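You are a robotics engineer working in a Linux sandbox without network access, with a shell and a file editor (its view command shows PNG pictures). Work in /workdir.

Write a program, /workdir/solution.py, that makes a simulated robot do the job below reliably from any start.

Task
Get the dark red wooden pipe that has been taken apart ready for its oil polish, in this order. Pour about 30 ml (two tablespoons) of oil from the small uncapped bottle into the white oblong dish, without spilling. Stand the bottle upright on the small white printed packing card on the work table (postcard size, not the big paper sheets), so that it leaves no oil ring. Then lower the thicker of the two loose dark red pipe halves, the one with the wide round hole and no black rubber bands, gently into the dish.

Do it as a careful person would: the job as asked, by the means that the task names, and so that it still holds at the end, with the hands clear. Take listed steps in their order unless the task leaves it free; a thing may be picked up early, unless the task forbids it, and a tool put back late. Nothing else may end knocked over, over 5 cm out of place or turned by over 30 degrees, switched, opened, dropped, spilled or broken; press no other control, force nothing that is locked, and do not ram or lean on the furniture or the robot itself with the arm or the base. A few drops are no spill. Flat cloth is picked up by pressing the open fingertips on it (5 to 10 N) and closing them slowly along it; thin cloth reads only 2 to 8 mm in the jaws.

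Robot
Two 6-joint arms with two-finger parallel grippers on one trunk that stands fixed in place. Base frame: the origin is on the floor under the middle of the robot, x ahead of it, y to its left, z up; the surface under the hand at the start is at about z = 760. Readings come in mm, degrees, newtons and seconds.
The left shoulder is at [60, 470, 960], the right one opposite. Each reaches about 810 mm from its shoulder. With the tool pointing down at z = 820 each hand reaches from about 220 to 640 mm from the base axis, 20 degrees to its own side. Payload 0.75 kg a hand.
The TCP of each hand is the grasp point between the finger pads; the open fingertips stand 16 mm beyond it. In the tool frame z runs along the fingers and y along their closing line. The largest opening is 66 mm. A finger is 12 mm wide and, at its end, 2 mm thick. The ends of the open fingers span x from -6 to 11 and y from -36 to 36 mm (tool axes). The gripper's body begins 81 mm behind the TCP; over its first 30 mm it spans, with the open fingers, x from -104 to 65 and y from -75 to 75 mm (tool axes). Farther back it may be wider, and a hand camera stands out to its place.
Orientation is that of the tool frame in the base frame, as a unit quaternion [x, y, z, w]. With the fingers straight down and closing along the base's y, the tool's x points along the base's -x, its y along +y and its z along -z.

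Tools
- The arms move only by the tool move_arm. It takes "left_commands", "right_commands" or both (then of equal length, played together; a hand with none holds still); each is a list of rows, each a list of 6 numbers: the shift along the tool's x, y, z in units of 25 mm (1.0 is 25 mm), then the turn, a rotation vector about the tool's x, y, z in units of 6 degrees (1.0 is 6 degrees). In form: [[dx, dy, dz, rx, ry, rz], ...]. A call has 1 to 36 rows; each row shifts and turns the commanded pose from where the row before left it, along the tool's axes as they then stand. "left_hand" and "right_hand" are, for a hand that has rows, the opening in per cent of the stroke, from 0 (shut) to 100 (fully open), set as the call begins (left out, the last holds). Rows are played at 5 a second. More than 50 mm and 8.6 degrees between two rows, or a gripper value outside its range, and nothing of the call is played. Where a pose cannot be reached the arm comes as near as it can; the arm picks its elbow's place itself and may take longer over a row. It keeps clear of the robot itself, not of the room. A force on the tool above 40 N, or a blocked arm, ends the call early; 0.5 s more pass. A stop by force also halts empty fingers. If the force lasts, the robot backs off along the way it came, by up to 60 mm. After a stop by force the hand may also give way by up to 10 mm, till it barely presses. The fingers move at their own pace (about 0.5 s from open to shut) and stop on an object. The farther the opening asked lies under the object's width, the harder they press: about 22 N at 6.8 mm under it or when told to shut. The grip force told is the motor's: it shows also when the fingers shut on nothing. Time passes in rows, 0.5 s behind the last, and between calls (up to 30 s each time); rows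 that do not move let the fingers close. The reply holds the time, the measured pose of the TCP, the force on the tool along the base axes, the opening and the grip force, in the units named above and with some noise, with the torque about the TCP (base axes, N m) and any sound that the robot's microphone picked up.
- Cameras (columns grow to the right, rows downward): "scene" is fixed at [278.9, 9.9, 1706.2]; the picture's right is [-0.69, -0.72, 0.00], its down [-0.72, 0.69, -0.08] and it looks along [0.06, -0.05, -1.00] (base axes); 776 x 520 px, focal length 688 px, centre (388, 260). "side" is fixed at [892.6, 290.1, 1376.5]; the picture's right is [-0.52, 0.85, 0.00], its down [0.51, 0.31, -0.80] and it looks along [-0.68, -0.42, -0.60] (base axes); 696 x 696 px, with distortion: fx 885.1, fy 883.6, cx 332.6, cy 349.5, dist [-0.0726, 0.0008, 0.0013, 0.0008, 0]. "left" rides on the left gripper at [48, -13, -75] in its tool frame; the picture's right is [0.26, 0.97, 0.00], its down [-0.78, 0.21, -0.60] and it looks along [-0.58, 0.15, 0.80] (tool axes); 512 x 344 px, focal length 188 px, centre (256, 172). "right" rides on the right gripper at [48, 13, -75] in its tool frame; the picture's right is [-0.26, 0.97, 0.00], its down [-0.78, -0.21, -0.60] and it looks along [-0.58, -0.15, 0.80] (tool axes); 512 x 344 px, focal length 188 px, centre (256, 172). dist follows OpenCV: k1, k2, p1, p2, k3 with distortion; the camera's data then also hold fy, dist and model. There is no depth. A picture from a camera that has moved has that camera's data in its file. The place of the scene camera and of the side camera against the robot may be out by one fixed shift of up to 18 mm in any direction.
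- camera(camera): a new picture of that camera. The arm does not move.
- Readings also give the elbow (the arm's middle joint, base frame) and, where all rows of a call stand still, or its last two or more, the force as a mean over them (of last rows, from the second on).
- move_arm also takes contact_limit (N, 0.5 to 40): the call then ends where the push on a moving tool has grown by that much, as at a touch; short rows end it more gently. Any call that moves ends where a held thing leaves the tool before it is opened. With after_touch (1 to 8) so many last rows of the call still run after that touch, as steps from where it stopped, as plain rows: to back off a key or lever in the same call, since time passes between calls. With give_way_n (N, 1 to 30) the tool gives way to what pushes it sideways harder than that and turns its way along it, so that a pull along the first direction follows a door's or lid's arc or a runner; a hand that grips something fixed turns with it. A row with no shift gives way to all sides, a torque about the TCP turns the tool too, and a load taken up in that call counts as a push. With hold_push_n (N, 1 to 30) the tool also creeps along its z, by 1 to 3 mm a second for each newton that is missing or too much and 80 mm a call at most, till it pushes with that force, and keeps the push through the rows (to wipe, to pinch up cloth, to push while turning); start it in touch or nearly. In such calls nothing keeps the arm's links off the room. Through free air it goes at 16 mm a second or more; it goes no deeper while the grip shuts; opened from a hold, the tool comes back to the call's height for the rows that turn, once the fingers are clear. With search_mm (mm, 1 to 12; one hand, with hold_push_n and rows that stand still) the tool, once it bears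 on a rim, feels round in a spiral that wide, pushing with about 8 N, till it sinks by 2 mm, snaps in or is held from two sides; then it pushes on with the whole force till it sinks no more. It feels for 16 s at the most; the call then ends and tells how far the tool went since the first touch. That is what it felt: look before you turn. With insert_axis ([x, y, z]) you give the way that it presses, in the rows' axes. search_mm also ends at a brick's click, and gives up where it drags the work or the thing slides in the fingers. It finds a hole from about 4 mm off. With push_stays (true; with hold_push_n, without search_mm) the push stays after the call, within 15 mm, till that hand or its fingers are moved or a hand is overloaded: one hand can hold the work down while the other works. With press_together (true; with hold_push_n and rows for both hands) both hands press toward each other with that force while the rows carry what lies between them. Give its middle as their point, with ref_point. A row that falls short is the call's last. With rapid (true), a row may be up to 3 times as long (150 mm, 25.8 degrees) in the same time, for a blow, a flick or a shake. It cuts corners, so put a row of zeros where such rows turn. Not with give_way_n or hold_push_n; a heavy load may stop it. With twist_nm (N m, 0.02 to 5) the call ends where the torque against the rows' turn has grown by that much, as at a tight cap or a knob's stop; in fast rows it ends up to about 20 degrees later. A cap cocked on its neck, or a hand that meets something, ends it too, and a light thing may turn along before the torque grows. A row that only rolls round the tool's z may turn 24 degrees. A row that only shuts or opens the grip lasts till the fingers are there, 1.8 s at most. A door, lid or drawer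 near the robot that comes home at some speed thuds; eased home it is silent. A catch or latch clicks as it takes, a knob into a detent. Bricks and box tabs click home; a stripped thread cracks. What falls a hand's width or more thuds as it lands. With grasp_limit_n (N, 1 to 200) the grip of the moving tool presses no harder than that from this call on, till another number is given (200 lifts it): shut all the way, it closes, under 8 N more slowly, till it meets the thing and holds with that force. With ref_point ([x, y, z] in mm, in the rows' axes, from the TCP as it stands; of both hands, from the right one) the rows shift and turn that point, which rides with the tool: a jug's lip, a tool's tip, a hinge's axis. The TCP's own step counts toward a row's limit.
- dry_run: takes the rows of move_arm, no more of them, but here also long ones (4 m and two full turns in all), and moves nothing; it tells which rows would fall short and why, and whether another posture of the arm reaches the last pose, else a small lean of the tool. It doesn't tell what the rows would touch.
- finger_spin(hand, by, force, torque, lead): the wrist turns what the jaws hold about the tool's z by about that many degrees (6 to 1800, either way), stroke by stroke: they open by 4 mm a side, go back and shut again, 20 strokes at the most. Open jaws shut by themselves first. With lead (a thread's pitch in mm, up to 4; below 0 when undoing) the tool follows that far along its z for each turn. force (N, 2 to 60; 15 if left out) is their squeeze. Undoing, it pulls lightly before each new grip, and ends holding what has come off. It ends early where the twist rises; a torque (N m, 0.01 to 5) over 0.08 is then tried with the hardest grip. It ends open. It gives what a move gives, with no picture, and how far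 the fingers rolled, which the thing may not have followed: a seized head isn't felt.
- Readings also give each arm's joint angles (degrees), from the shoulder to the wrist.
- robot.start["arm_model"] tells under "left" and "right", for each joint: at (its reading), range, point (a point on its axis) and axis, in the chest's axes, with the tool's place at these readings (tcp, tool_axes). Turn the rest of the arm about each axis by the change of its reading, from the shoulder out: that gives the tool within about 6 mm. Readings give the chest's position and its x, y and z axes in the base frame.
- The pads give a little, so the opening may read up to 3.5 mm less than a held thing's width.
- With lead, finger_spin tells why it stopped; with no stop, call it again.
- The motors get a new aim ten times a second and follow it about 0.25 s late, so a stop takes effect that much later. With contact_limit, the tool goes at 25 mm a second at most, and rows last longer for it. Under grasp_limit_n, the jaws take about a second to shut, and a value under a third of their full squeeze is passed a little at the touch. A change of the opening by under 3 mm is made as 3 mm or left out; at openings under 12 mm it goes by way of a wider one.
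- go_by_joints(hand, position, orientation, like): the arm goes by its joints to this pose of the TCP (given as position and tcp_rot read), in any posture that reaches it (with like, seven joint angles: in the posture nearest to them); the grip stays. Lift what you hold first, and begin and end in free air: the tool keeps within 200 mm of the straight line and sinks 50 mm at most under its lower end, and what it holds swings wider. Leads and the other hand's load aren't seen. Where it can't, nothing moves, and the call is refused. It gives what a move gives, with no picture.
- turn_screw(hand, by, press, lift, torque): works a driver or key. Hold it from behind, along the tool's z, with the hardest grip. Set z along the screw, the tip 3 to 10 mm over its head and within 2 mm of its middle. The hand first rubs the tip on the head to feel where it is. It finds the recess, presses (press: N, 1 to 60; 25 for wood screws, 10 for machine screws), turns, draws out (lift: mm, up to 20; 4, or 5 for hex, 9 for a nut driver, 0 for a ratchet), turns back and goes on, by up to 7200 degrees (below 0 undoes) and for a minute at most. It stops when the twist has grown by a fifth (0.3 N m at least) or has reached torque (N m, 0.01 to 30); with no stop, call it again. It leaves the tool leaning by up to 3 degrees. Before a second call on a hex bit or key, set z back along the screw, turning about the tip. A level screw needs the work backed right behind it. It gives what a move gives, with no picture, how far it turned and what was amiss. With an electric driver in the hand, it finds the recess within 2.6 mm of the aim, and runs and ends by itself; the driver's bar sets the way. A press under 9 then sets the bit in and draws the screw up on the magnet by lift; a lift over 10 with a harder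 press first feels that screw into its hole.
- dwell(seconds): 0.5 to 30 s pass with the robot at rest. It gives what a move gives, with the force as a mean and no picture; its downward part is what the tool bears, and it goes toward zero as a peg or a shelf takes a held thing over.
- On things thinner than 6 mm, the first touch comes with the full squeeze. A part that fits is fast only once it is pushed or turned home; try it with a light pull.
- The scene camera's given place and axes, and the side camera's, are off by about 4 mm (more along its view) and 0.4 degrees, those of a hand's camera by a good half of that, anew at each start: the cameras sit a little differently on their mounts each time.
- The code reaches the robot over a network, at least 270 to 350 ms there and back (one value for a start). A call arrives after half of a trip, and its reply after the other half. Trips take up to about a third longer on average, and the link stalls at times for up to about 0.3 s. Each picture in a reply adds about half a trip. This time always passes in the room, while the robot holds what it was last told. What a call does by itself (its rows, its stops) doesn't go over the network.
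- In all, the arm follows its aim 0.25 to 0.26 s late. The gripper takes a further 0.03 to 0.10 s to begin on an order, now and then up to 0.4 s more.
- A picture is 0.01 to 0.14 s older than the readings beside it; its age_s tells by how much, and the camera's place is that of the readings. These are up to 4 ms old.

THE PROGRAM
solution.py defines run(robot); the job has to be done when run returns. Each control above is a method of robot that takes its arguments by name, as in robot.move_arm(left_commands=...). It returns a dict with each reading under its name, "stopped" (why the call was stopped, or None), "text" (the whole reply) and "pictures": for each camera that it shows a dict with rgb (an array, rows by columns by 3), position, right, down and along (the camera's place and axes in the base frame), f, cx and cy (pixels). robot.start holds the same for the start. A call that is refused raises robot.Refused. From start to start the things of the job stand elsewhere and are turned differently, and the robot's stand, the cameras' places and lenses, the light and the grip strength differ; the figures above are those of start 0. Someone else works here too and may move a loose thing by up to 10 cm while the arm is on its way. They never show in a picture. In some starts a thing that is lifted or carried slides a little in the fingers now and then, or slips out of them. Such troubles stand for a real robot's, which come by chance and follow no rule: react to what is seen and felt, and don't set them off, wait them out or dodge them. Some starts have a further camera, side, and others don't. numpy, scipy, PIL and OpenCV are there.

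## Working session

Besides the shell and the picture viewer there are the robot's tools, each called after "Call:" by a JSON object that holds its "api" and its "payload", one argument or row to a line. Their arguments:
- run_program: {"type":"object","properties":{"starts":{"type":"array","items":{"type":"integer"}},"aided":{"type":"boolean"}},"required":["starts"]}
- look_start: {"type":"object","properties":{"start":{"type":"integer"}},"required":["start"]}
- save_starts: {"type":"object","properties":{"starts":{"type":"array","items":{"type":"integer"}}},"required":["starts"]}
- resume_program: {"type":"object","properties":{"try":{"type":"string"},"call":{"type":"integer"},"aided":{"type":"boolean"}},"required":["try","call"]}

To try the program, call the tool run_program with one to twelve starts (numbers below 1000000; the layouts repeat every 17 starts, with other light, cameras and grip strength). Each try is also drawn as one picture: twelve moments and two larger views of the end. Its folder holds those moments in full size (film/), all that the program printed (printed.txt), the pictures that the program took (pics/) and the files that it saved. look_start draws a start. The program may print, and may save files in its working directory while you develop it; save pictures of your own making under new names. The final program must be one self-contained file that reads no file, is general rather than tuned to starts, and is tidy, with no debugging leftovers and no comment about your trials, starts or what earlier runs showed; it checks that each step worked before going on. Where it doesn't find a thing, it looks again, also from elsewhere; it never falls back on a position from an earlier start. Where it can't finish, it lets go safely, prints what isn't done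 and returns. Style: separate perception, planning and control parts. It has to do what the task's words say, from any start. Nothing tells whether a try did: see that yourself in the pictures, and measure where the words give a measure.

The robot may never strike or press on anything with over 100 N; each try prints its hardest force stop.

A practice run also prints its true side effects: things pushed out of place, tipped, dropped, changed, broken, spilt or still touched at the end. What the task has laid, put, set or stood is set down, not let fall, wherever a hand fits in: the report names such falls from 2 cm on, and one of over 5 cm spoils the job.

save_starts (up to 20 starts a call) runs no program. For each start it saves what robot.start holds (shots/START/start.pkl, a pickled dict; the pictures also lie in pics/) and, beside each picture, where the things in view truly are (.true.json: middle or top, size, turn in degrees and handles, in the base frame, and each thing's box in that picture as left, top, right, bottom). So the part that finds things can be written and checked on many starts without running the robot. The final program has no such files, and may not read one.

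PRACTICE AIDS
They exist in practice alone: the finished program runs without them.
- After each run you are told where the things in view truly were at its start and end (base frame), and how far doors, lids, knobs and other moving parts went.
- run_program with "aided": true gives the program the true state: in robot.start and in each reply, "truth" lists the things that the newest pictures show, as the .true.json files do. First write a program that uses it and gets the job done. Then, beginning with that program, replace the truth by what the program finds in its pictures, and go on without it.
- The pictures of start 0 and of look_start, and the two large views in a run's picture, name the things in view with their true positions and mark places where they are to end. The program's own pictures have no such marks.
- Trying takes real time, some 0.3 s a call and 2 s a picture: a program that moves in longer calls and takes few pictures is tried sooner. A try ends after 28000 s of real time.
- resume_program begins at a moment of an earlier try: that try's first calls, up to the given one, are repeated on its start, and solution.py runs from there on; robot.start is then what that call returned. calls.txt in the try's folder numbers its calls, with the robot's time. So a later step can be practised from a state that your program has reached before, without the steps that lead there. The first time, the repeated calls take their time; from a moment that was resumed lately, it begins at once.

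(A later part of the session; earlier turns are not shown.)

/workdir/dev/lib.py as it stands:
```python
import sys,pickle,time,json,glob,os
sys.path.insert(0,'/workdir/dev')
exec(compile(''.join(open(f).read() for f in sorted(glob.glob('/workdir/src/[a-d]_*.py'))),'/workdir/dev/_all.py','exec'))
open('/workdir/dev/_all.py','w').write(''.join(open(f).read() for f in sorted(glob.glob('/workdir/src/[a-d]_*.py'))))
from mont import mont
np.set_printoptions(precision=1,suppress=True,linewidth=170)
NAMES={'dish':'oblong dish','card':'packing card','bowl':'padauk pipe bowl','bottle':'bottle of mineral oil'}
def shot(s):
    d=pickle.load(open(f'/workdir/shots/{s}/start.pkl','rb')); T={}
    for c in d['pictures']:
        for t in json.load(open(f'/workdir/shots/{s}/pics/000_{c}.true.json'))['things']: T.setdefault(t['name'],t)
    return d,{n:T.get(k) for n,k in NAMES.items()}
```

View /workdir/runs/016_start220/film.png

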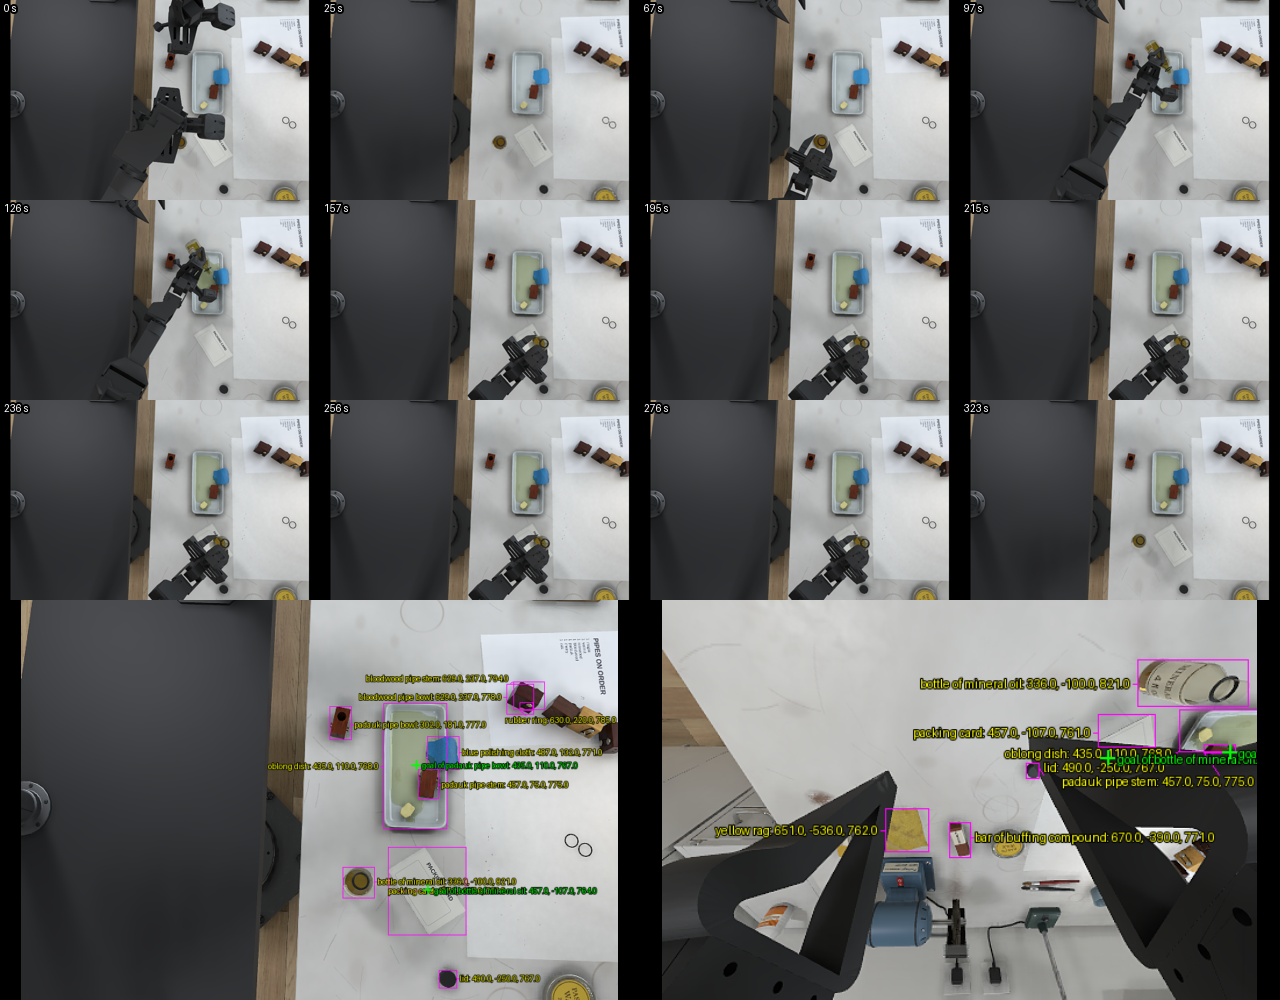

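```bash
cd /workdir/runs; grep -v "^oil\|^nudge\|^roll" 016_start213/dbg.txt | sed -n '18,200p' | cut -c1-170 | grep -v "dish[+.X]\[*[0-9. -]*\]* *\(off=.*\)*z=[0-9.]*$" | head -150
```

```text
observe: #19 scene bottle+[ 388.6 -196.2] bowl+[307.9  37.7] dish+[417.1  41.4] card+[ 464.1 -162.5] z=760.3
bottle_grip: right pitch 30 gap 31
follow: 2 r t=44.3 p=[ 325.  -251.   122.1] lack=[-0.9  1.  -1.3] 0.5d q=[ 40.  -0. 158.   0. -38.  -0.] F=[3.6, 1.4, 9.0] w=66.0
observe: #21 right bottle+[ 388.1 -195.1] bowl+[307.7  39. ] dish. card+[ 463.5 -161.6] off=[-0.5  0.   0.2  0.3  0.9  2.6] z=760.5
follow: 2 r t=47.5 p=[ 356.5 -223.8   84.8] lack=[0.3 2.5 1.2] 0.5d q=[ 40.  15. 150.  -0. -44.   0.] F=[-4.7, -7.2, 8.0] w=66.0
observe: #23 right bottle+[ 387.9 -194.9] bowl+[307.6  39.3] dish. card+[ 463.3 -161.4] off=[-0.4 -0.   0.1  0.4  1.1  2.6] z=760.5
follow: 2 r t=50.2 p=[ 382.  -202.8   59. ] lack=[-0.   2.8  0.3] 0.8d q=[ 40.  23. 143.  -0. -45.   0.] F=[-4.8, -6.5, 9.6] w=66.0
observe: #25 right bottle+[ 388.  -194.8] bowl. dish. card. off=[-0.4  0.   0.   0.3  1.1  2.6] z=760.5
grip: right 0 w=42.9 g=33.4
follow: #28 bottle True slide=[ 0.   0.1 -0. ] [ 0.  -0.3 -0.1]
observe: #28 right bowl. dish. card. off=[-0.4  0.   0.1  0.3  1.1  2.6] z=760.5
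grip: right 47.0 w=47.5 g=0.1
follow: 4 r t=63.3 p=[ 322.8 -248.9  175. ] lack=[-0.8 -0.1 -0.1] 0.3d q=[ 40. -15. 156.   1. -22.  -1.] F=[11.0, 7.2, -9.1] w=47.5
follow: 1 r t=68.0 p=[ 338.7 -399.4  297.7] lack=[ 1.3 -0.   2.8] 0.5d q=[ 14. -14. 105.   1.  88.  -0.] F=[-9.5, -2.0, -7.9] w=47.5
observe: #33 scene bowl+[307.8  39.3] dish+[416.9  42.7] card+[ 463.6 -161.3] z=760.5
discover: bottle scene True
observe: #35 scene bowl+[307.9  39.3] dish+[417.   42.7] card+[ 463.7 -161.3] bottle+[ 391.1 -195.8] z=760.6
bottle_grip: right pitch 30 gap 31
grip: right 66.0 w=66.0 g=0.0
follow: 2 r t=77.9 p=[ 326.6 -249.9  122.3] lack=[-0.2  0.5 -1.3] 0.4d q=[ 40.  -0. 158.   0. -37.  -0.] F=[1.2, 0.7, 8.9] w=66.0
observe: #38 right bowl+[307.6  39.3] dish. card+[ 463.3 -161.3] bottle+[ 390.8 -195.7] off=[-0.4 -0.   0.2  0.3  1.   2.7] z=760.6
follow: 2 r t=81.0 p=[ 359.3 -219.9   85.9] lack=[ 0.2 -1.8  0.2] 0.4d q=[ 40.  15. 149.  -0. -44.  -0.] F=[-7.6, -4.3, 9.0] w=66.0
observe: #40 right bowl+[307.3  39.1] dish. card+[ 462.9 -161.5] bottle+[ 390.5 -195.9] off=[-0.4 -0.1  0.2  0.3  1.1  2.7] z=760.6
follow: 2 r t=83.8 p=[ 385.4 -200.6   59.4] lack=[-1.  -0.3  0. ] 0.3d q=[ 39.  24. 142.  -1. -45.   0.] F=[-7.1, -4.2, 9.0] w=66.0
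observe: #42 right bowl. dish. card. bottle+[ 390.5 -195.8] off=[-0.4 -0.1  0.1  0.3  1.2  2.7] z=760.6
grip: right 0 w=42.6 g=33.3
follow: #45 bottle True slide=[-0.3 -2.5 -0.2] [-0.1 -0.   0.5]
observe: #45 right bowl. dish. card. off=[-0.4 -0.1  0.1  0.3  1.2  2.7] z=760.4
follow: 2 r t=91.5 p=[ 395.  -194.    98.5] lack=[-0.5 -0.6  2.7] 0.1d q=[ 40.  16. 140.   0. -36.  -0.] F=[6.9, 6.8, -12.3] w=42.2
follow: #47 bottle True slide=[22.3 -3.  17.1] [ 0.5 -3.6 -0.9]
observe: #47 right bowl. dish. card. off=[-0.4 -0.1  0.1  0.3  1.1  2.7] z=760.5
grip: right 47.0 w=47.5 g=0.0
follow: 4 r t=101.0 p=[ 326.9 -249.5  198.5] lack=[0.4 0.9 2.8] 0.5d q=[ 39. -21. 151.  -3.  -8.   4.] F=[10.4, 8.1, -5.1] w=47.5
follow: 1 r t=105.2 p=[ 338.7 -400.1  296.2] lack=[1.3 0.7 4.3] 0.8d q=[ 14. -14. 105.   1.  88.  -1.] F=[-11.2, -2.3, -8.0] w=47.5
observe: #52 scene bowl+[307.4  39.6] dish+[416.4  42.9] card+[ 463.  -161.1] z=760.5
discover: bottle scene True
observe: #54 scene bowl+[307.5  39.6] dish+[416.5  42.9] card+[ 463.1 -161.1] bottle+[ 386.6 -198.8] z=760.5
bottle_grip: right pitch 30 gap 31
grip: right 66.0 w=66.0 g=0.1
follow: 2 r t=115.0 p=[ 321.8 -252.4  121.4] lack=[ 0.2 -0.1 -0.4] 0.4d q=[ 40.  -1. 159.  -1. -38.   0.] F=[3.6, 0.3, 9.4] w=66.0
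observe: #57 right bowl+[307.2  39.5] dish. card+[ 462.8 -161.2] bottle+[ 386.4 -198.9] off=[-0.4 -0.1  0.3  0.3  1.   2.7] z=760.7
follow: 2 r t=118.5 p=[ 352.8 -224.2   84.8] lack=[ 2.3 -0.6  1.3] 0.5d q=[ 40.  14. 151.   0. -45.   0.] F=[-5.3, -5.8, 9.3] w=66.0
observe: #59 right bowl+[307.3  39.6] dish. card. bottle+[ 386.5 -198.8] off=[-0.4 -0.1  0.2  0.4  1.   2.7] z=760.7
follow: 2 r t=121.3 p=[ 380.  -202.6   60.6] lack=[ 0.6 -1.2 -1.1] 0.4d q=[ 40.  23. 143.  -0. -46.   0.] F=[-8.0, -4.2, 8.3] w=66.0
observe: #61 right bowl. dish. card. bottle+[ 386.5 -198.8] off=[-0.4 -0.   0.1  0.3  1.1  2.7] z=760.7
grip: right 0 w=42.6 g=32.9
follow: #67 bottle True slide=[-0.7 -0.  -0.5] [ 0.  -0.3 -0.1]
observe: #67 right bowl. dish. card. off=[-0.4 -0.1  0.2  0.3  1.   2.7] z=760.5
follow: 2 r t=133.4 p=[ 386.9 -195.5  102.7] lack=[ 1.7 -0.1 -0.4] 0.3d q=[ 40.  14. 142.   1. -37.  -0.] F=[6.5, 6.7, -14.3] w=42.6
follow: #69 bottle True slide=[-0.5 -0.1 -0.4] [ 0.  -0.5 -0.1]
observe: #69 right bowl. dish. card+[ 462.8 -161. ] off=[-0.4 -0.   0.1  0.3  1.   2.7] z=760.5
pour: [-61.  -4.   4.] side -1 pitch 18 h 88
watch: [360.2 128.3 974.8]
follow: 1 l t=139.7 p=[360.9 129.4 212.1] lack=[-0.7 -1.1  2.6] 0.7d q=[ 48.   8.  99.   1.  53. -45.] F=[-8.9, 10.6, -1.6] w=66.0
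observe: #71 left bowl+[307.5  39.6] dish+[416.6  42.9] card+[ 463.  -161.1] off=[-0.6 -0.3  0.4  1.   0.2  2.6] z=760.5
follow: 1 r t=146.7 p=[475.3 -32.2 111.5] lack=[1.1 1.8 1.9] 0.8d q=[ 47.  34. 103.  -0. -23. -44.] F=[-9.6, -12.7, 3.1] w=42.6
follow: #75 bottle True slide=[-3.2 -0.6  1.9] [-0.1 -1.5 -0.2]
observe: #75 right bowl. dish. card. off=[-0.4 -0.1  0.1  0.3  1.   2.7] z=760.5
follow: 3 r t=152.8 p=[495.2 -35.4  93.3] lack=[ 3.  -1.1  4.2] 1.2d q=[ 45.  40. 101.  -0. -32. -77.] F=[-8.3, -8.2, 5.3] w=42.6
follow: #79 bottle True slide=[-3.  -0.3  2.2] [ 0.2 -1.9 -0.1]
observe: #79 right bowl. dish. card. off=[-0.4 -0.1  0.2  0.3  1.   2.7] z=760.5
follow: 2 r t=232.8 p=[475.2 -34.2 109.9] lack=[0.4 1.4 2.9] 0.4d q=[ 46.  34. 103.  -0. -24. -44.] F=[10.8, 10.5, -10.6] w=41.9
follow: #152 bottle True slide=[-1.3 -0.4 -0.4] [ 0.2 -1.1 -0.1]
observe: #152 right bowl. dish. card. off=[-0.4 -0.1  0.2  0.3  1.   2.7] z=760.5
follow: 1 r t=242.1 p=[ 460.8 -156.8  100.1] lack=[ 3.8 -0.9  2.4] 0.7d q=[ 38.  23. 123.  -0. -25.  -0.] F=[11.3, 8.7, -8.7] w=41.9
follow: 1 l t=247.3 p=[342.2 398.5 294.3] lack=[-2.2  1.1  6.2] 1.0d q=[ 14. -13. 105.   1.  88.  -1.] F=[10.4, -4.1, 2.7] w=66.0
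follow: 1 r t=248.6 p=[ 460.6 -157.8  101.3] lack=[4.  0.1 1.2] 0.5d q=[ 38.  23. 124.  -0. -25.  -0.] F=[6.4, 6.9, -8.7] w=41.9
follow: #158 bottle True slide=[-1.8 -0.5 -0.4] [ 0.2 -1.  -0.2]
observe: #158 right bowl. dish. card. off=[-0.4 -0.1  0.2  0.3  1.   2.7] z=760.5
observe: #159 scene bowl+[307.5  39.6] dish+[416.6  42.8] card+[ 463.  -161.1] z=760.5
follow: #160 bottle True slide=[-1.8 -0.5 -0.6] [ 0.1 -0.8 -0.2]
observe: #160 right bowl. dish. card. off=[-0.4 -0.1  0.2  0.3  1.   2.7] z=760.5
follow: #162 bottle True slide=[-1.9 -0.5 -0.6] [ 0.1 -0.8 -0.2]
observe: #162 right bowl. dish. card+[ 463.  -161.2] off=[-0.4  0.   0.1  0.3  1.   2.6] z=760.4
grip: right 66.0 w=66.0 g=0.0
follow: 4 r t=269.6 p=[ 395.3 -208.8  122.8] lack=[ 1.4 -0.1 -0.8] 0.4d q=[ 38.   9. 142.  -0. -31.   0.] F=[8.3, 7.3, -11.2] w=66.0
follow: 1 r t=274.7 p=[ 337.2 -396.8  297.5] lack=[ 2.8 -2.6  2.9] 0.8d q=[ 14. -14. 105.   1.  88.  -0.] F=[1.1, 1.2, -8.6] w=66.0
observe: #172 scene bowl+[308.2  39.9] dish+[417.2  43.1] card+[ 463.7 -160.8] bottle+[ 461.3 -160.5] z=760.4
observe: #173 scene bowl+[308.3  39.9] dish+[417.3  43.1] card+[ 463.8 -160.8] bottle+[ 461.4 -160.5] z=760.4
bowl_grip: left z [  0.   0. -10.] gap 7 [2.9s]
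follow: 1 l t=283.4 p=[309.8  51.1 139.1] lack=[-1.5 -2.2  5.3] 0.6d q=[ 59.  30.  77.   0.  73. -31.] F=[-7.4, 15.1, 0.2] w=66.0
observe: #175 left bowl+[308.4  39.7] dish. card. bottle+[ 461.6 -160.8] off=[-0.7 -0.2  0.5  1.  -0.   2.3] z=760.4
follow: 2 l t=286.6 p=[309.2  49.9  81.6] lack=[-0.8 -1.1  2.8] 0.5d q=[ 59.  35.  81.   0.  65. -31.] F=[2.6, -2.6, 6.0] w=66.0
grip: left 47.0 w=46.9 g=0.0
observe: #178 left bowl+[308.3  39.8] dish. card. bottle. off=[-0.8 -0.2  0.6  1.1  0.   2.3] z=760.3
follow: 2 l t=292.0 p=[308.2  49.7  34.3] lack=[ 0.1 -0.9  4.4] 0.6d q=[ 59.  39.  83.   0.  58. -31.] F=[0.8, -2.4, 5.0] w=46.9
observe: #180 left bowl+[308.2  39.8] dish. card. bottle. off=[-0.8 -0.2  0.6  1.2  0.1  2.3] z=760.3
grip: left 0 w=25.4 g=32.9
follow: #183 bowl True slide=[-0.3 -1.2 -0.2] [-0.1  0.3  0.3]
observe: #183 left dish. card. bottle. off=[-0.7 -0.2  0.5  1.2  0.1  2.3] z=760.3
follow: 2 l t=300.7 p=[309.   45.8  70.5] lack=[-1.   1.6  3.7] 0.1d q=[ 60.  36.  81.   0.  62. -31.] F=[0.2, 0.0, -7.8] w=25.4
follow: #185 bowl True slide=[-1.3 -1.1  0.3] [0.  3.7 0.3]
observe: #185 left dish. card. bottle. off=[-0.7 -0.2  0.5  1.1  0.1  2.3] z=760.3
follow: 2 l t=309.1 p=[426.5 -17.   68.7] lack=[1.3 3.3 9.4] 0.8d q=[54. 67. 22. -1. 88. 20.] F=[5.6, -8.9, 2.0] w=25.4
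follow: #187 bowl True slide=[-0.4 -1.6  2.3] [-0.1  7.6  0.1]
observe: #187 left dish. card. bottleX off=[-0.7 -0.2  0.4  1.1  0.1  2.3] z=760.3
observe: #188 scene dish. card+[ 463.7 -161. ] bottle+[ 461.5 -160.7] z=760.3
observe: #189 scene card+[ 463.7 -161. ] bottle+[ 461.5 -160.7] z=760.3
discover: dish scene False [1.9s]
follow: 1 l t=323.1 p=[341.7 400.3 296.1] lack=[-1.7 -0.7  4.2] 0.9d q=[ 13. -13. 105.   1.  89.  -1.] F=[12.5, -4.5, 2.6] w=25.4
discover: dish scene True [2.4s]
follow: 1 l t=334.5 p=[429.2 -14.5  74.4] lack=[-0.7  0.9  5.7] 0.8d q=[54. 59. 37. -3. 77. 21.] F=[-2.6, 3.6, 2.7] w=25.4
follow: #194 bowl True slide=[-2.6 -1.8  4.4] [ 0.1 18.1 -0.2]
observe: #196 scene card+[ 463.7 -161. ] bottle+[ 461.5 -160.7] z=760.3
discover: dish scene False [1.5s]
follow: 1 l t=348.4 p=[340.3 398.8 295.2] lack=[-0.3  0.8  5.1] 0.8d q=[ 14. -13. 105.   0.  89.  -0.] F=[12.0, -4.5, 3.6] w=25.4
discover: dish scene True
follow: 1 l t=358.6 p=[425.5  -9.8  77.1] lack=[ 0.4 -2.   4.2] 0.8d q=[55. 48. 60. -8. 56. 26.] F=[-11.8, 17.9, 2.4] w=25.4
follow: #201 bowl True slide=[-2.4 -1.8  4.2] [-0.  18.6 -0.1]
observe: #203 scene card+[ 463.8 -161. ] bottle+[ 461.5 -160.7] z=760.3
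discover: dish scene False [1.6s]
follow: 1 l t=371.8 p=[342.4 397.3 295. ] lack=[-2.4  2.3  5.3] 0.8d q=[ 14. -12. 105.   1.  88.  -0.] F=[12.2, -5.3, 2.4] w=25.4
discover: dish scene True [1.6s]
follow: 1 l t=382.3 p=[429.5 -13.2  74.3] lack=[-3.3  1.2  6.7] 0.9d q=[55. 49. 59. -8. 56. 26.] F=[-10.4, 18.1, 2.5] w=25.4
follow: #208 bowl True slide=[-2.6 -2.1  3. ] [ 0.  20.5  0.1]
observe: #210 scene card+[ 463.8 -161. ] bottle+[ 461.5 -160.7] z=760.3
discover: dish scene False
follow: 1 l t=394.8 p=[342.8 398.  293.7] lack=[-2.8  1.6  6.6] 0.8d q=[ 14. -12. 105.   1.  88.  -0.] F=[11.7, -3.8, 2.4] w=25.4
discover: dish scene True [1.6s]
follow: 1 l t=405.1 p=[427.4 -10.4  73. ] lack=[-1.  -1.4  6.8] 1.1d q=[ 55.  47.  63. -10.  53.  27.] F=[-10.7, 17.3, 2.6] w=25.4
follow: #215 bowl True slide=[-3.4 -2.2  6.3] [-0.2 28.5 -0.4]
follow: #216 bowl True slide=[-3.6 -2.9  6.3] [-0.2 28.5 -0.4]
follow: #218 bowl True slide=[-3.4 -2.8  6.7] [-0.5 32.6 -0.2]
grip: left 47.0 w=47.2 g=0.1
follow: 4 l t=431.7 p=[381.9  20.5 126.6] lack=[-3.2 -0.7  5.5] 0.4d q=[ 59.  27.  92. -25.  33.  43.] F=[8.4, -14.5, -5.3] w=47.2
follow: 1 l t=435.7 p=[340.4 399.6 296. ] lack=[-0.4  0.   4.3] 0.6d q=[ 14. -13. 105.   1.  88.  -0.] F=[11.3, -4.3, 3.4] w=47.2
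observe: #230 scene card+[ 463.6 -161.2] bottle+[ 461.2 -160.9] dish+[417.   42.7] bowl+[435.7 -20.7] z=760.2
```

View /workdir/runs/016_start213/film.png

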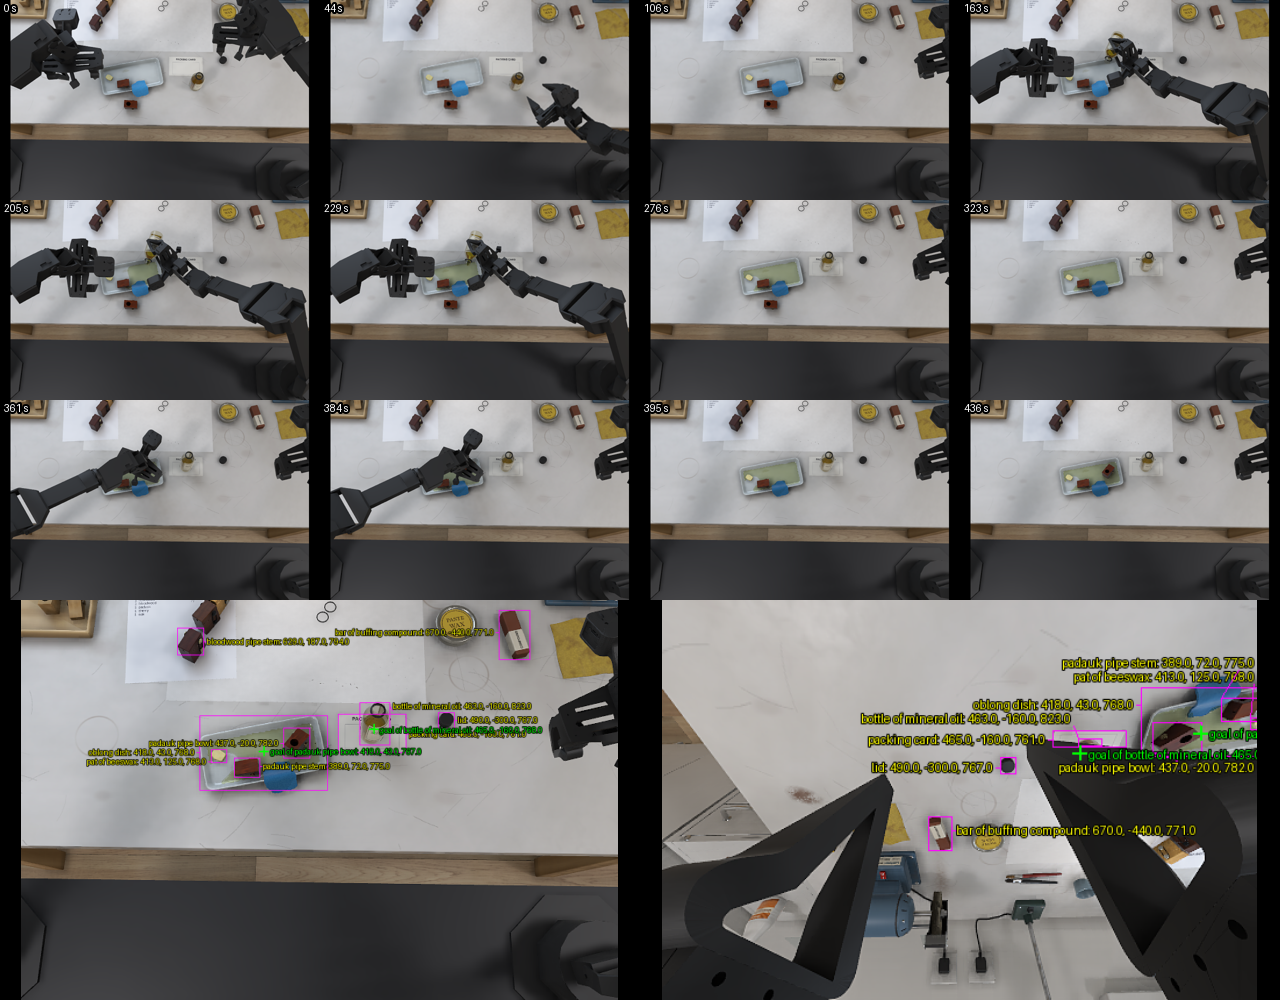

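```bash
cd /workdir/runs; grep -v "^oil\|^nudge\|^roll" 016_start214/dbg.txt | sed -n '18,200p' | cut -c1-150 | grep -v "dish[+.X]\[*[0-9. -]*\]* *\(off=.*\)*z=[0-9.]*$" | grep -v "^observe.* right bowl. dish. card. off" | head -100; for r in 016_start2*; do echo $r $(grep "bowl True slide" $r/dbg.txt | sed 's/.*\] \[//; s/\]//' | awk '{printf "%s ", $2}'); done; cat ../dev/t15.py
```

```text
observe: #19 scene bottle+[380.  -64.5] bowl+[310.7  92.2] dish+[451. 115.] card+[ 466.3 -108.3] z=760.2
bottle_grip: right pitch 30 gap 31
follow: 1 r t=43.4 p=[ 329.3 -131.7  122.3] lack=[-1.3  1.2 -1.7] 0.1d q=[ 51.  10. 140.  -1. -31.   0.] F=[3.2, 2.8, 7.9] w=65.9
observe: #21 right bottle+[381.  -64.3] bowl+[311.5  92.2] dish. card+[ 467.4 -108. ] off=[ 0.  -0.5  0.3  1.2 -1.7 -1.7] z=760.8
follow: 2 r t=46.7 p=[355.8 -98.3  86.8] lack=[ 0.   2.  -0.5] 0.3d q=[ 52.  22. 131.   0. -33.  -0.] F=[-6.1, -8.7, 6.5] w=65.9
observe: #23 right bottle+[380.8 -64.2] bowl+[311.4  92.5] dish. card+[ 467.1 -107.7] off=[-0.1 -0.7  0.3  0.9 -1.5 -1.5] z=760.8
follow: 2 r t=49.5 p=[375.9 -72.   60.2] lack=[-0.   1.8 -0.5] 0.3d q=[ 52.  30. 123.  -0. -33.   0.] F=[-7.1, -9.4, 7.0] w=65.9
observe: #25 right bottle+[380.9 -64.1] bowl+[311.6  92.5] dish. card. off=[-0.  -0.6  0.3  1.1 -1.4 -1.6] z=760.8
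grip: right 0 w=42.8 g=33.4
follow: #28 bottle True slide=[-0.4  0.7  0.2] [ 0.1 -0.5 -0.7]
observe: #28 right bowl+[311.7  92.1] dish. card. off=[ 0.1 -0.5  0.2  1.2 -1.4 -1.7] z=760.7
follow: 2 r t=56.9 p=[382.7 -58.7 101.9] lack=[-0.2 -1.2 -0.9] 0.3d q=[ 52.  25. 121.  -1. -26.   1.] F=[7.8, 11.6, -11.7] w=43.2
follow: #30 bottle True slide=[29.1 -0.3 21.4] [-0.3 -5.6 -0.5]
observe: #30 right bowl+[311.8  92.2] dish. card+[ 467.6 -107.9] off=[ 0.  -0.6  0.2  1.2 -1.5 -1.8] z=760.8
follow: 1 r t=61.2 p=[380.4 -61.8 134.8] lack=[2.  0.6 2.6] 0.4d q=[ 52.  18. 118.  -2. -11.   2.] F=[-2.5, -1.9, -11.8] w=43.2
follow: #32 bottle True slide=[28.9 -0.1 21.5] [-0.2 -5.7 -0.4]
follow: #34 bottle True slide=[28.9 -0.3 21.6] [-0.3 -5.6 -0.5]
observe: #34 right bowl+[311.8  92.2] dish. card. off=[ 0.  -0.6  0.2  1.2 -1.4 -1.8] z=760.7
grip: right 66.0 w=65.9 g=0.0
follow: 4 r t=79.7 p=[ 330.3 -126.1  166.4] lack=[ 0.6  1.1 -1.2] 0.3d q=[ 52.   1. 135.  -2. -12.   3.] F=[9.1, 7.4, -7.9] w=65.9
follow: 1 r t=84.0 p=[ 339.2 -399.6  298.5] lack=[0.8 0.1 2.2] 1.0d q=[ 13. -13. 105.   1.  89.  -1.] F=[0.8, 0.9, -8.8] w=65.9
observe: #44 scene bowl+[313.6  92.7] dish+[453.8 115.7] card+[ 469.2 -107.5] bottle+[376.2 -64.7] z=760.6
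observe: #45 scene bowl+[313.6  92.7] dish+[453.8 115.7] card+[ 469.2 -107.5] bottle+[376.2 -64.8] z=760.6
bottle_grip: right pitch 30 gap 31
follow: 1 r t=90.7 p=[ 324.9 -131.1  123.3] lack=[-0.4  0.1 -2.1] 0.3d q=[ 52.  10. 141.  -0. -31.   1.] F=[4.3, 2.4, 6.8] w=65.9
observe: #47 right bowl+[313.6  92.7] dish. card+[ 469.2 -107.5] bottle+[376.2 -64.9] off=[-0.1 -0.4  0.1  1.2 -1.6 -1.8] z=760.7
follow: 2 r t=93.9 p=[350.1 -98.1  86.8] lack=[ 1.   1.1 -0.4] 0.4d q=[ 52.  22. 132.  -0. -33.   0.] F=[-5.9, -9.3, 7.5] w=65.9
observe: #49 right bowl+[313.5  92.6] dish. card+[ 469.1 -107.6] bottle+[376.1 -65. ] off=[-0.1 -0.5  0.1  1.  -1.5 -1.7] z=760.7
follow: 2 r t=96.7 p=[370.2 -71.6  60.7] lack=[ 1.1  0.4 -1. ] 0.5d q=[ 52.  30. 124.  -0. -33.   0.] F=[-7.3, -10.2, 7.9] w=65.9
observe: #51 right bowl+[313.5  92.6] dish. card. bottle+[376.1 -65. ] off=[-0.1 -0.5  0.   1.1 -1.4 -1.8] z=760.7
grip: right 0 w=43.6 g=32.4
follow: #54 bottle True slide=[-0.3 -0.4  0.4] [ 0.1 -0.3 -0.6]
observe: #54 right bowl+[313.6  92.6] dish. card. off=[-0.1 -0.4 -0.1  1.2 -1.4 -1.8] z=760.8
follow: 2 r t=104.1 p=[377.4 -62.1  98.8] lack=[ 1.  -0.3  1.2] 0.3d q=[ 52.  24. 122.  -0. -27.   0.] F=[6.2, 11.0, -10.9] w=43.6
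follow: #56 bottle True slide=[-0.2 -0.5  0.5] [ 0.1 -0.6 -0.7]
observe: #56 right bowl+[313.6  92.6] dish. card. off=[-0.1 -0.4 -0.1  1.2 -1.4 -1.9] z=760.8
pour: [-61.  -4.   4.] side -1 pitch 18 h 88
watch: [ 361.   220.9 1033.8]
follow: 1 l t=110.3 p=[359.9 223.7 274.8] lack=[ 1.1 -2.8 -1. ] 0.4d q=[ 39.  -7. 105.   0.  62. -45.] F=[0.7, 0.2, 6.9] w=65.9
observe: #58 left bowl+[312.6  92.5] dish+[452.7 115.7] card+[ 468.5 -107.4] off=[-0.5  0.5 -0.9 -0.9  1.2 -1.9] z=760.7
follow: 1 l t=119.5 p=[338.4 400.3 302.1] lack=[ 1.6 -0.8 -1.4] 1.1d q=[ 13. -14. 105.   1.  89.  -1.] F=[2.5, -1.7, -9.0] w=65.9
grip: right 47.0 w=47.2 g=0.0
follow: 4 r t=124.3 p=[399.1 -61.4 200.7] lack=[ 0.9  1.1 -1.2] 0.5d q=[ 50.  12. 118.   0. -16. -28.] F=[9.5, 13.5, -7.0] w=47.2
follow: 1 r t=129.0 p=[ 339.2 -401.   298.1] lack=[0.8 1.5 2.7] 1.1d q=[ 13. -14. 105.   1.  88.  -1.] F=[0.3, 1.0, -9.2] w=47.2
observe: #66 scene bowl+[312.6  92.5] dish+[452.7 115.7] card. z=760.7
discover: bottle scene True
observe: #68 scene bowl+[312.6  92.5] dish+[452.7 115.7] card. bottle+[450.7 -61.8] z=760.7
bottle_grip: right pitch 30 gap 30
grip: right 66.0 w=65.9 g=0.1
follow: 1 r t=138.5 p=[ 391.4 -123.   124. ] lack=[ 1.2  0.6 -2.8] 0.4d q=[ 46.  16. 130.   0. -26.   0.] F=[4.8, 2.9, 6.7] w=65.9
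observe: #71 right bowl. dish. card. bottle+[450.6 -62. ] off=[ 0.3 -0.4 -0.   1.2 -1.7 -1.3] z=760.7
follow: 2 r t=141.4 p=[421.1 -91.9  88.1] lack=[ 1.3  0.6 -1.9] 0.3d q=[ 46.  27. 121.   0. -27.   0.] F=[-9.9, -8.5, 4.6] w=65.9
observe: #73 right bowl. dish. card. bottle+[450.5 -61.7] off=[ 0.2 -0.1 -0.4  1.2 -1.6 -1.4] z=760.6
follow: 2 r t=144.2 p=[444.7 -67.4  61.9] lack=[ 0.4  0.  -2.4] 0.3d q=[ 46.  35. 112.   0. -27.  -0.] F=[-8.7, -11.1, 5.3] w=65.9
observe: #75 right bowl. dish. card. bottle+[450.7 -61.6] off=[-0.  -0.1 -0.3  1.6 -1.8 -1.5] z=760.6
grip: right 0 w=42.8 g=33.0
follow: #80 bottle True slide=[ 0.1  2.  -0.8] [ 0.5  0.5 -3.2]
follow: 2 r t=154.1 p=[449.8 -59.3  99.9] lack=[1.4 0.2 0. ] 0.4d q=[ 46.  30. 110.  -0. -20.  -0.] F=[9.9, 10.7, -11.7] w=42.8
follow: #82 bottle True slide=[ 0.2  2.  -0.8] [ 0.5  0.7 -3.2]
pour: [-61.  -4.   4.] side -1 pitch 18 h 88
watch: [ 360.   221.3 1033.5]
follow: 1 l t=160.3 p=[357.6 225.8 277.9] lack=[ 2.4 -4.5 -4.4] 0.6d q=[ 39.  -8. 105.   0.  62. -45.] F=[0.0, 0.4, 6.2] w=65.9
observe: #84 left bowl+[312.3  92.8] dish+[452.4 116. ] card. off=[-0.5  0.5 -0.8 -0.9  1.3 -1.9] z=760.5
follow: 1 r t=166.7 p=[505.8  38.4 111.4] lack=[-0.8  2.1  2. ] 0.5d q=[ 49.  45.  82.   0. -14. -41.] F=[-12.3, -16.4, 3.0] w=42.5
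follow: #88 bottle True slide=[ 0.2  2.  -4. ] [-0.2  3.5 -1.9] [1.7s]
follow: 3 r t=173.9 p=[525.8  36.5  93.8] lack=[1.7 0.4 4.3] 0.9d q=[ 47.  50.  80.  -0. -21. -74.] F=[-13.6, -13.2, 6.3] w=42.5
follow: #92 bottle True slide=[ 0.4  2.  -4. ] [-0.2  3.7 -1.8]
follow: 2 r t=247.2 p=[507.   38.7 111.2] lack=[-1.2  1.5  1.1] 0.3d q=[ 49.  45.  83.  -0. -16. -42.] F=[13.1, 14.7, -10.5] w=42.1
follow: #164 bottle True slide=[ 0.5  2.  -3.8] [-0.3  3.5 -1.8] [2.3s]
follow: 1 r t=257.6 p=[ 471.4 -103.4  100.5] lack=[ 1.9 -0.2 -0.1] 0.3d q=[ 42.  29. 115.  -0. -27.   2.] F=[11.7, 10.4, -8.9] w=42.1
follow: 1 l t=262.4 p=[338.8 400.8 302.8] lack=[ 1.2 -1.3 -2.4] 1.0d q=[ 13. -14. 105.   1.  89.  -1.] F=[2.5, -2.2, -6.7] w=65.9
follow: 1 r t=263.7 p=[ 470.9 -103.8  101.2] lack=[ 2.4  0.2 -0.8] 0.2d q=[ 42.  29. 115.  -0. -27.   2.] F=[8.1, 6.8, -8.6] w=42.1
follow: #170 bottle True slide=[ 0.4  1.9 -3.8] [-0.3  3.3 -1.8]
observe: #171 scene bowl+[312.3  92.7] dish+[452.4 116. ] card. z=760.5
discover: card scene False [1.9s]
follow: 1 r t=275.9 p=[ 344.8 -398.3  157.4] lack=[ 1.2 -0.5  1.1] 1.2d q=[ 13. -19. 167.  -2. -31.   4.] F=[13.5, 0.6, -10.1] w=42.1
discover: card scene True [2.5s]
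follow: 1 r t=284.3 p=[ 475.2 -131.1  101.4] lack=[-0.3  2.6 -1.1] 0.7d q=[ 39.  27. 119.  -0. -29.   2.] F=[-10.3, -9.4, 4.2] w=42.1
follow: #177 bottle True slide=[ 0.4  1.9 -3.7] [-0.3  3.1 -1.8]
observe: #178 scene bowl+[312.3  92.7] dish+[452.5 116. ] card+[ 469.7 -131.8] z=760.5
follow: #179 bottle True slide=[ 0.3  1.9 -3.6] [-0.2  3.  -1.8]
follow: #181 bottle True slide=[ 0.3  1.9 -3.7] [-0.2  3.1 -1.8]
observe: #181 right bowl. dish. card+[ 469.8 -131.8] off=[-0.  -0.3  0.   1.4 -1.6 -1.8] z=760.4
grip: right 66.0 w=65.9 g=0.1
follow: 4 r t=306.2 p=[ 406.2 -184.3  118.6] lack=[ 0.5 -0.3 -4. ] 0.9d q=[ 40.  15. 138.   1. -37.   2.] F=[9.9, 6.9, -12.7] w=65.9
follow: 1 r t=311.6 p=[ 338.5 -399.8  296.4] lack=[1.5 0.3 4.1] 1.1d q=[ 13. -14. 105.   1.  88.  -1.] F=[0.1, 1.3, -10.2] w=65.9
observe: #192 scene bowl+[312.4  92.7] dish+[452.5 116.1] card+[ 469.8 -131.7] bottle+[ 470.8 -131.1] z=760.4
observe: #193 scene bowl+[312.4  92.7] dish+[452.5 116.1] card+[ 469.8 -131.7] bottle+[ 470.9 -131.1] z=760.4
bowl_grip: left z [  0.   0. -10.] gap 7 [4.5s]
follow: 1 l t=321.8 p=[314.3 105.6 149.4] lack=[-2.  -3.9 -4.9] 0.9d q=[ 55.  21.  90.  -0.  69. -34.] F=[-7.5, 11.7, 0.2] w=65.9
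observe: #195 left bowl+[311.7  92.8] dish. card. bottle+[ 470.4 -130.8] off=[-0.4  0.2 -0.7 -1.   1.3 -1.8] z=760.2
follow: 2 l t=325.2 p=[313.8 102.8  89.8] lack=[-2.2 -1.1 -5.6] 0.7d q=[ 56.  26.  94.  -0.  59. -34.] F=[2.2, -1.1, 5.8] w=65.9
grip: left 47.0 w=47.2 g=0.0
observe: #198 left bowl+[311.5  92.5] dish. card. bottle. off=[-0.2  0.2 -0.5 -1.1  1.  -1.6] z=759.9
follow: 2 l t=330.3 p=[313.5 101.8  44.9] lack=[-2.  -0.2 -6.6] 0.7d q=[ 56.  31.  96.  -1.  52. -34.] F=[1.7, -3.1, 6.1] w=47.2
observe: #200 left bowl+[311.7  92.3] dish. card. bottle. off=[-0.1  0.3 -0.6 -1.4  0.9 -1.6] z=759.9
grip: left 0 w=25.2 g=33.2
follow: #205 bowl True slide=[-0.  -0.3  0.1] [-0.1  0.4 -0.1]
observe: #205 left dish. card. bottle. off=[-0.2  0.3 -0.6 -1.2  1.  -1.6] z=760.0
follow: 2 l t=340.8 p=[312.6 102.2  75.1] lack=[-0.7 -0.8 -3. ] 0.7d q=[ 56.  28.  95.  -0.  57. -34.] F=[-0.8, 0.5, -10.1] w=25.2
016_start207 0.1 0. -0.1 -0.2 -0.2
016_start208 0.2 0.2 0.4 0.4 0.4
016_start210 0.2 0.2 3.1 3.1 3.1
016_start212 0.4 0.9 2.1 2.1 2.1
016_start213 0.3 3.7 7.6 18.1 18.6 20.5 28.5 28.5 32.6
016_start214 0.4 0.4 4.8 4.8 4.8
016_start215 0.1 0. 0.2 0.3 0.2
016_start216 0.1 0. 4.2 4.1 7.4
016_start217 -0.2 -0.4 -8.9 -9.1 -9.3
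016_start218 0.3 0.2 5.1 5. 7.9
016_start219 0.3 0.2 -0.2 -0.4 -8.2
016_start220
from replay import *
run=sys.argv[1]; want=list(map(int,sys.argv[2:]))
st,rec=records(run)
ims=[]
for n in want:
    m,k,r=rec[n-1]; ims.append(cv2.resize(np.ascontiguousarray(r['pictures'][k['camera']]['rgb'][:,:,::-1]),None,fx=2,fy=2,interpolation=cv2.INTER_CUBIC))
mont(ims,2,'/workdir/viz/a.png',900,want)
```

View /workdir/runs/016_start214/film.png

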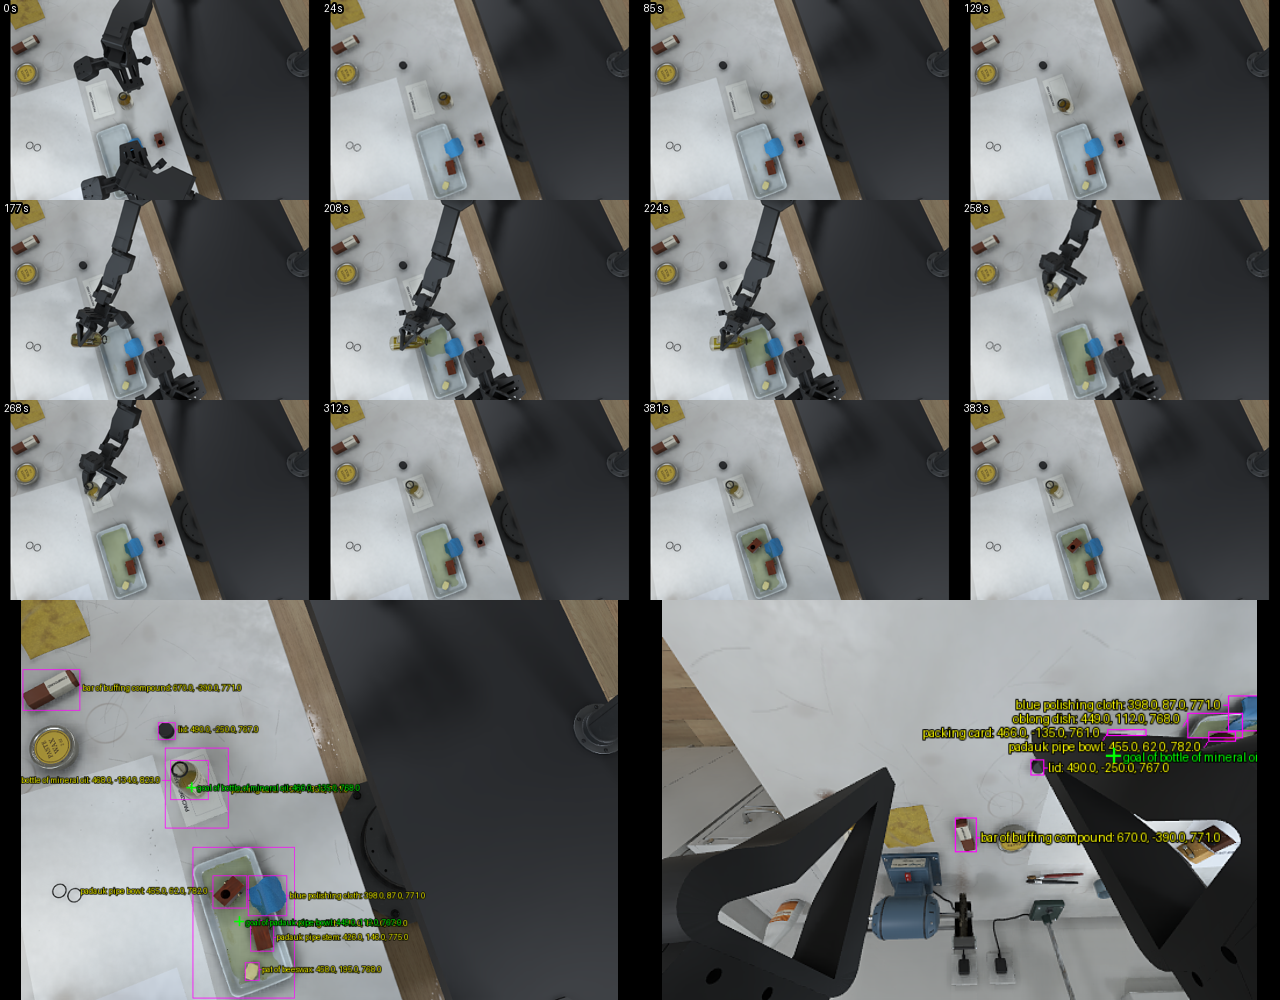

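```bash
cd /workdir/dev; python3 t15.py 016_start213 178 183 187 218; cat replay.py | head -60
```

```text
"""replay a recorded run; draws the fit of the pictures whose call numbers are given"""
from lib import *
import lib
exec(open('/workdir/dev/tail.py').read().split('def run(robot)')[0])
class End(BaseException): pass
class Fake:
    class Refused(Exception): pass
    def __init__(s,run,stop=1e9):
        s.start,s.rec=pickle.load(open(glob.glob(f'/workdir/runs/{run}*/log.pkl')[0],'rb')); s.log=[]; s.stop=stop
    def __getattr__(s,n):
        def f(**k):
            if len(s.log)>=min(s.stop,len(s.rec)): raise End()
            m,kk,r=s.rec[len(s.log)]
            if m!=n or k.get('camera')!=kk.get('camera'): print('DIVERGED at',len(s.log)+1,n,k.get('camera'),'vs',m,kk.get('camera')); raise End()
            s.log.append(0); return r
        return f
def overlay(w,pic,rgb,z=2,names=None):
    im=cv2.resize(np.ascontiguousarray(rgb[:,:,::-1]),None,fx=z,fy=z,interpolation=cv2.INTER_CUBIC); eye=w.eye(pic)
    for n in names or SHAPES:
        if not w.knows(n): continue
        pose=w.pose(n); hid=pic.shadow(eye,w.screens(pic.camera,n))
        for e in SHAPES[n](pose.inverse().apply(eye.p)):
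            e=e._replace(points=pose.apply(e.points),along=e.along@pose.R.T,outward=e.outward@pose.R.T); px=pic.project(eye,e.points)
            nr,sc,s,pl=pic.edge_peaks(eye,e,3); ok=((s>.25)&(np.abs(pl)<1.3*np.maximum(1,.7*sc)[:,None])).any(1)
            for u,g,h in zip(px,ok,pic.sample(hid,px)):
                if h==h: cv2.circle(im,tuple(np.rint((u+.5)*z*8-4).astype(int)),9,(255,120,0) if h>.5 else (0,200,0) if g else (0,0,255),-1,cv2.LINE_AA,3)
    return im
def records(run): return pickle.load(open(glob.glob(f'/workdir/runs/{run}*/log.pkl')[0],'rb'))
if __name__=='__main__':
    want=list(map(int,sys.argv[2:])); f=Fake(sys.argv[1],max(want)); ims={}
    instrument(open('/tmp/replay.txt','w')); old=World.observe
    def observe(s,p,names,**k):
        r=old(s,p,names,**k)
        if getattr(p,'n',0) in want: ims[p.n]=overlay(s,p,f.rec[p.n-1][2]['pictures'][p.camera]['rgb'])
        return r
    World.observe=observe
    try: Job(f).do()
    except End: pass
    mont(list(ims.values()),2,'/workdir/viz/a.png',900,list(ims))
```

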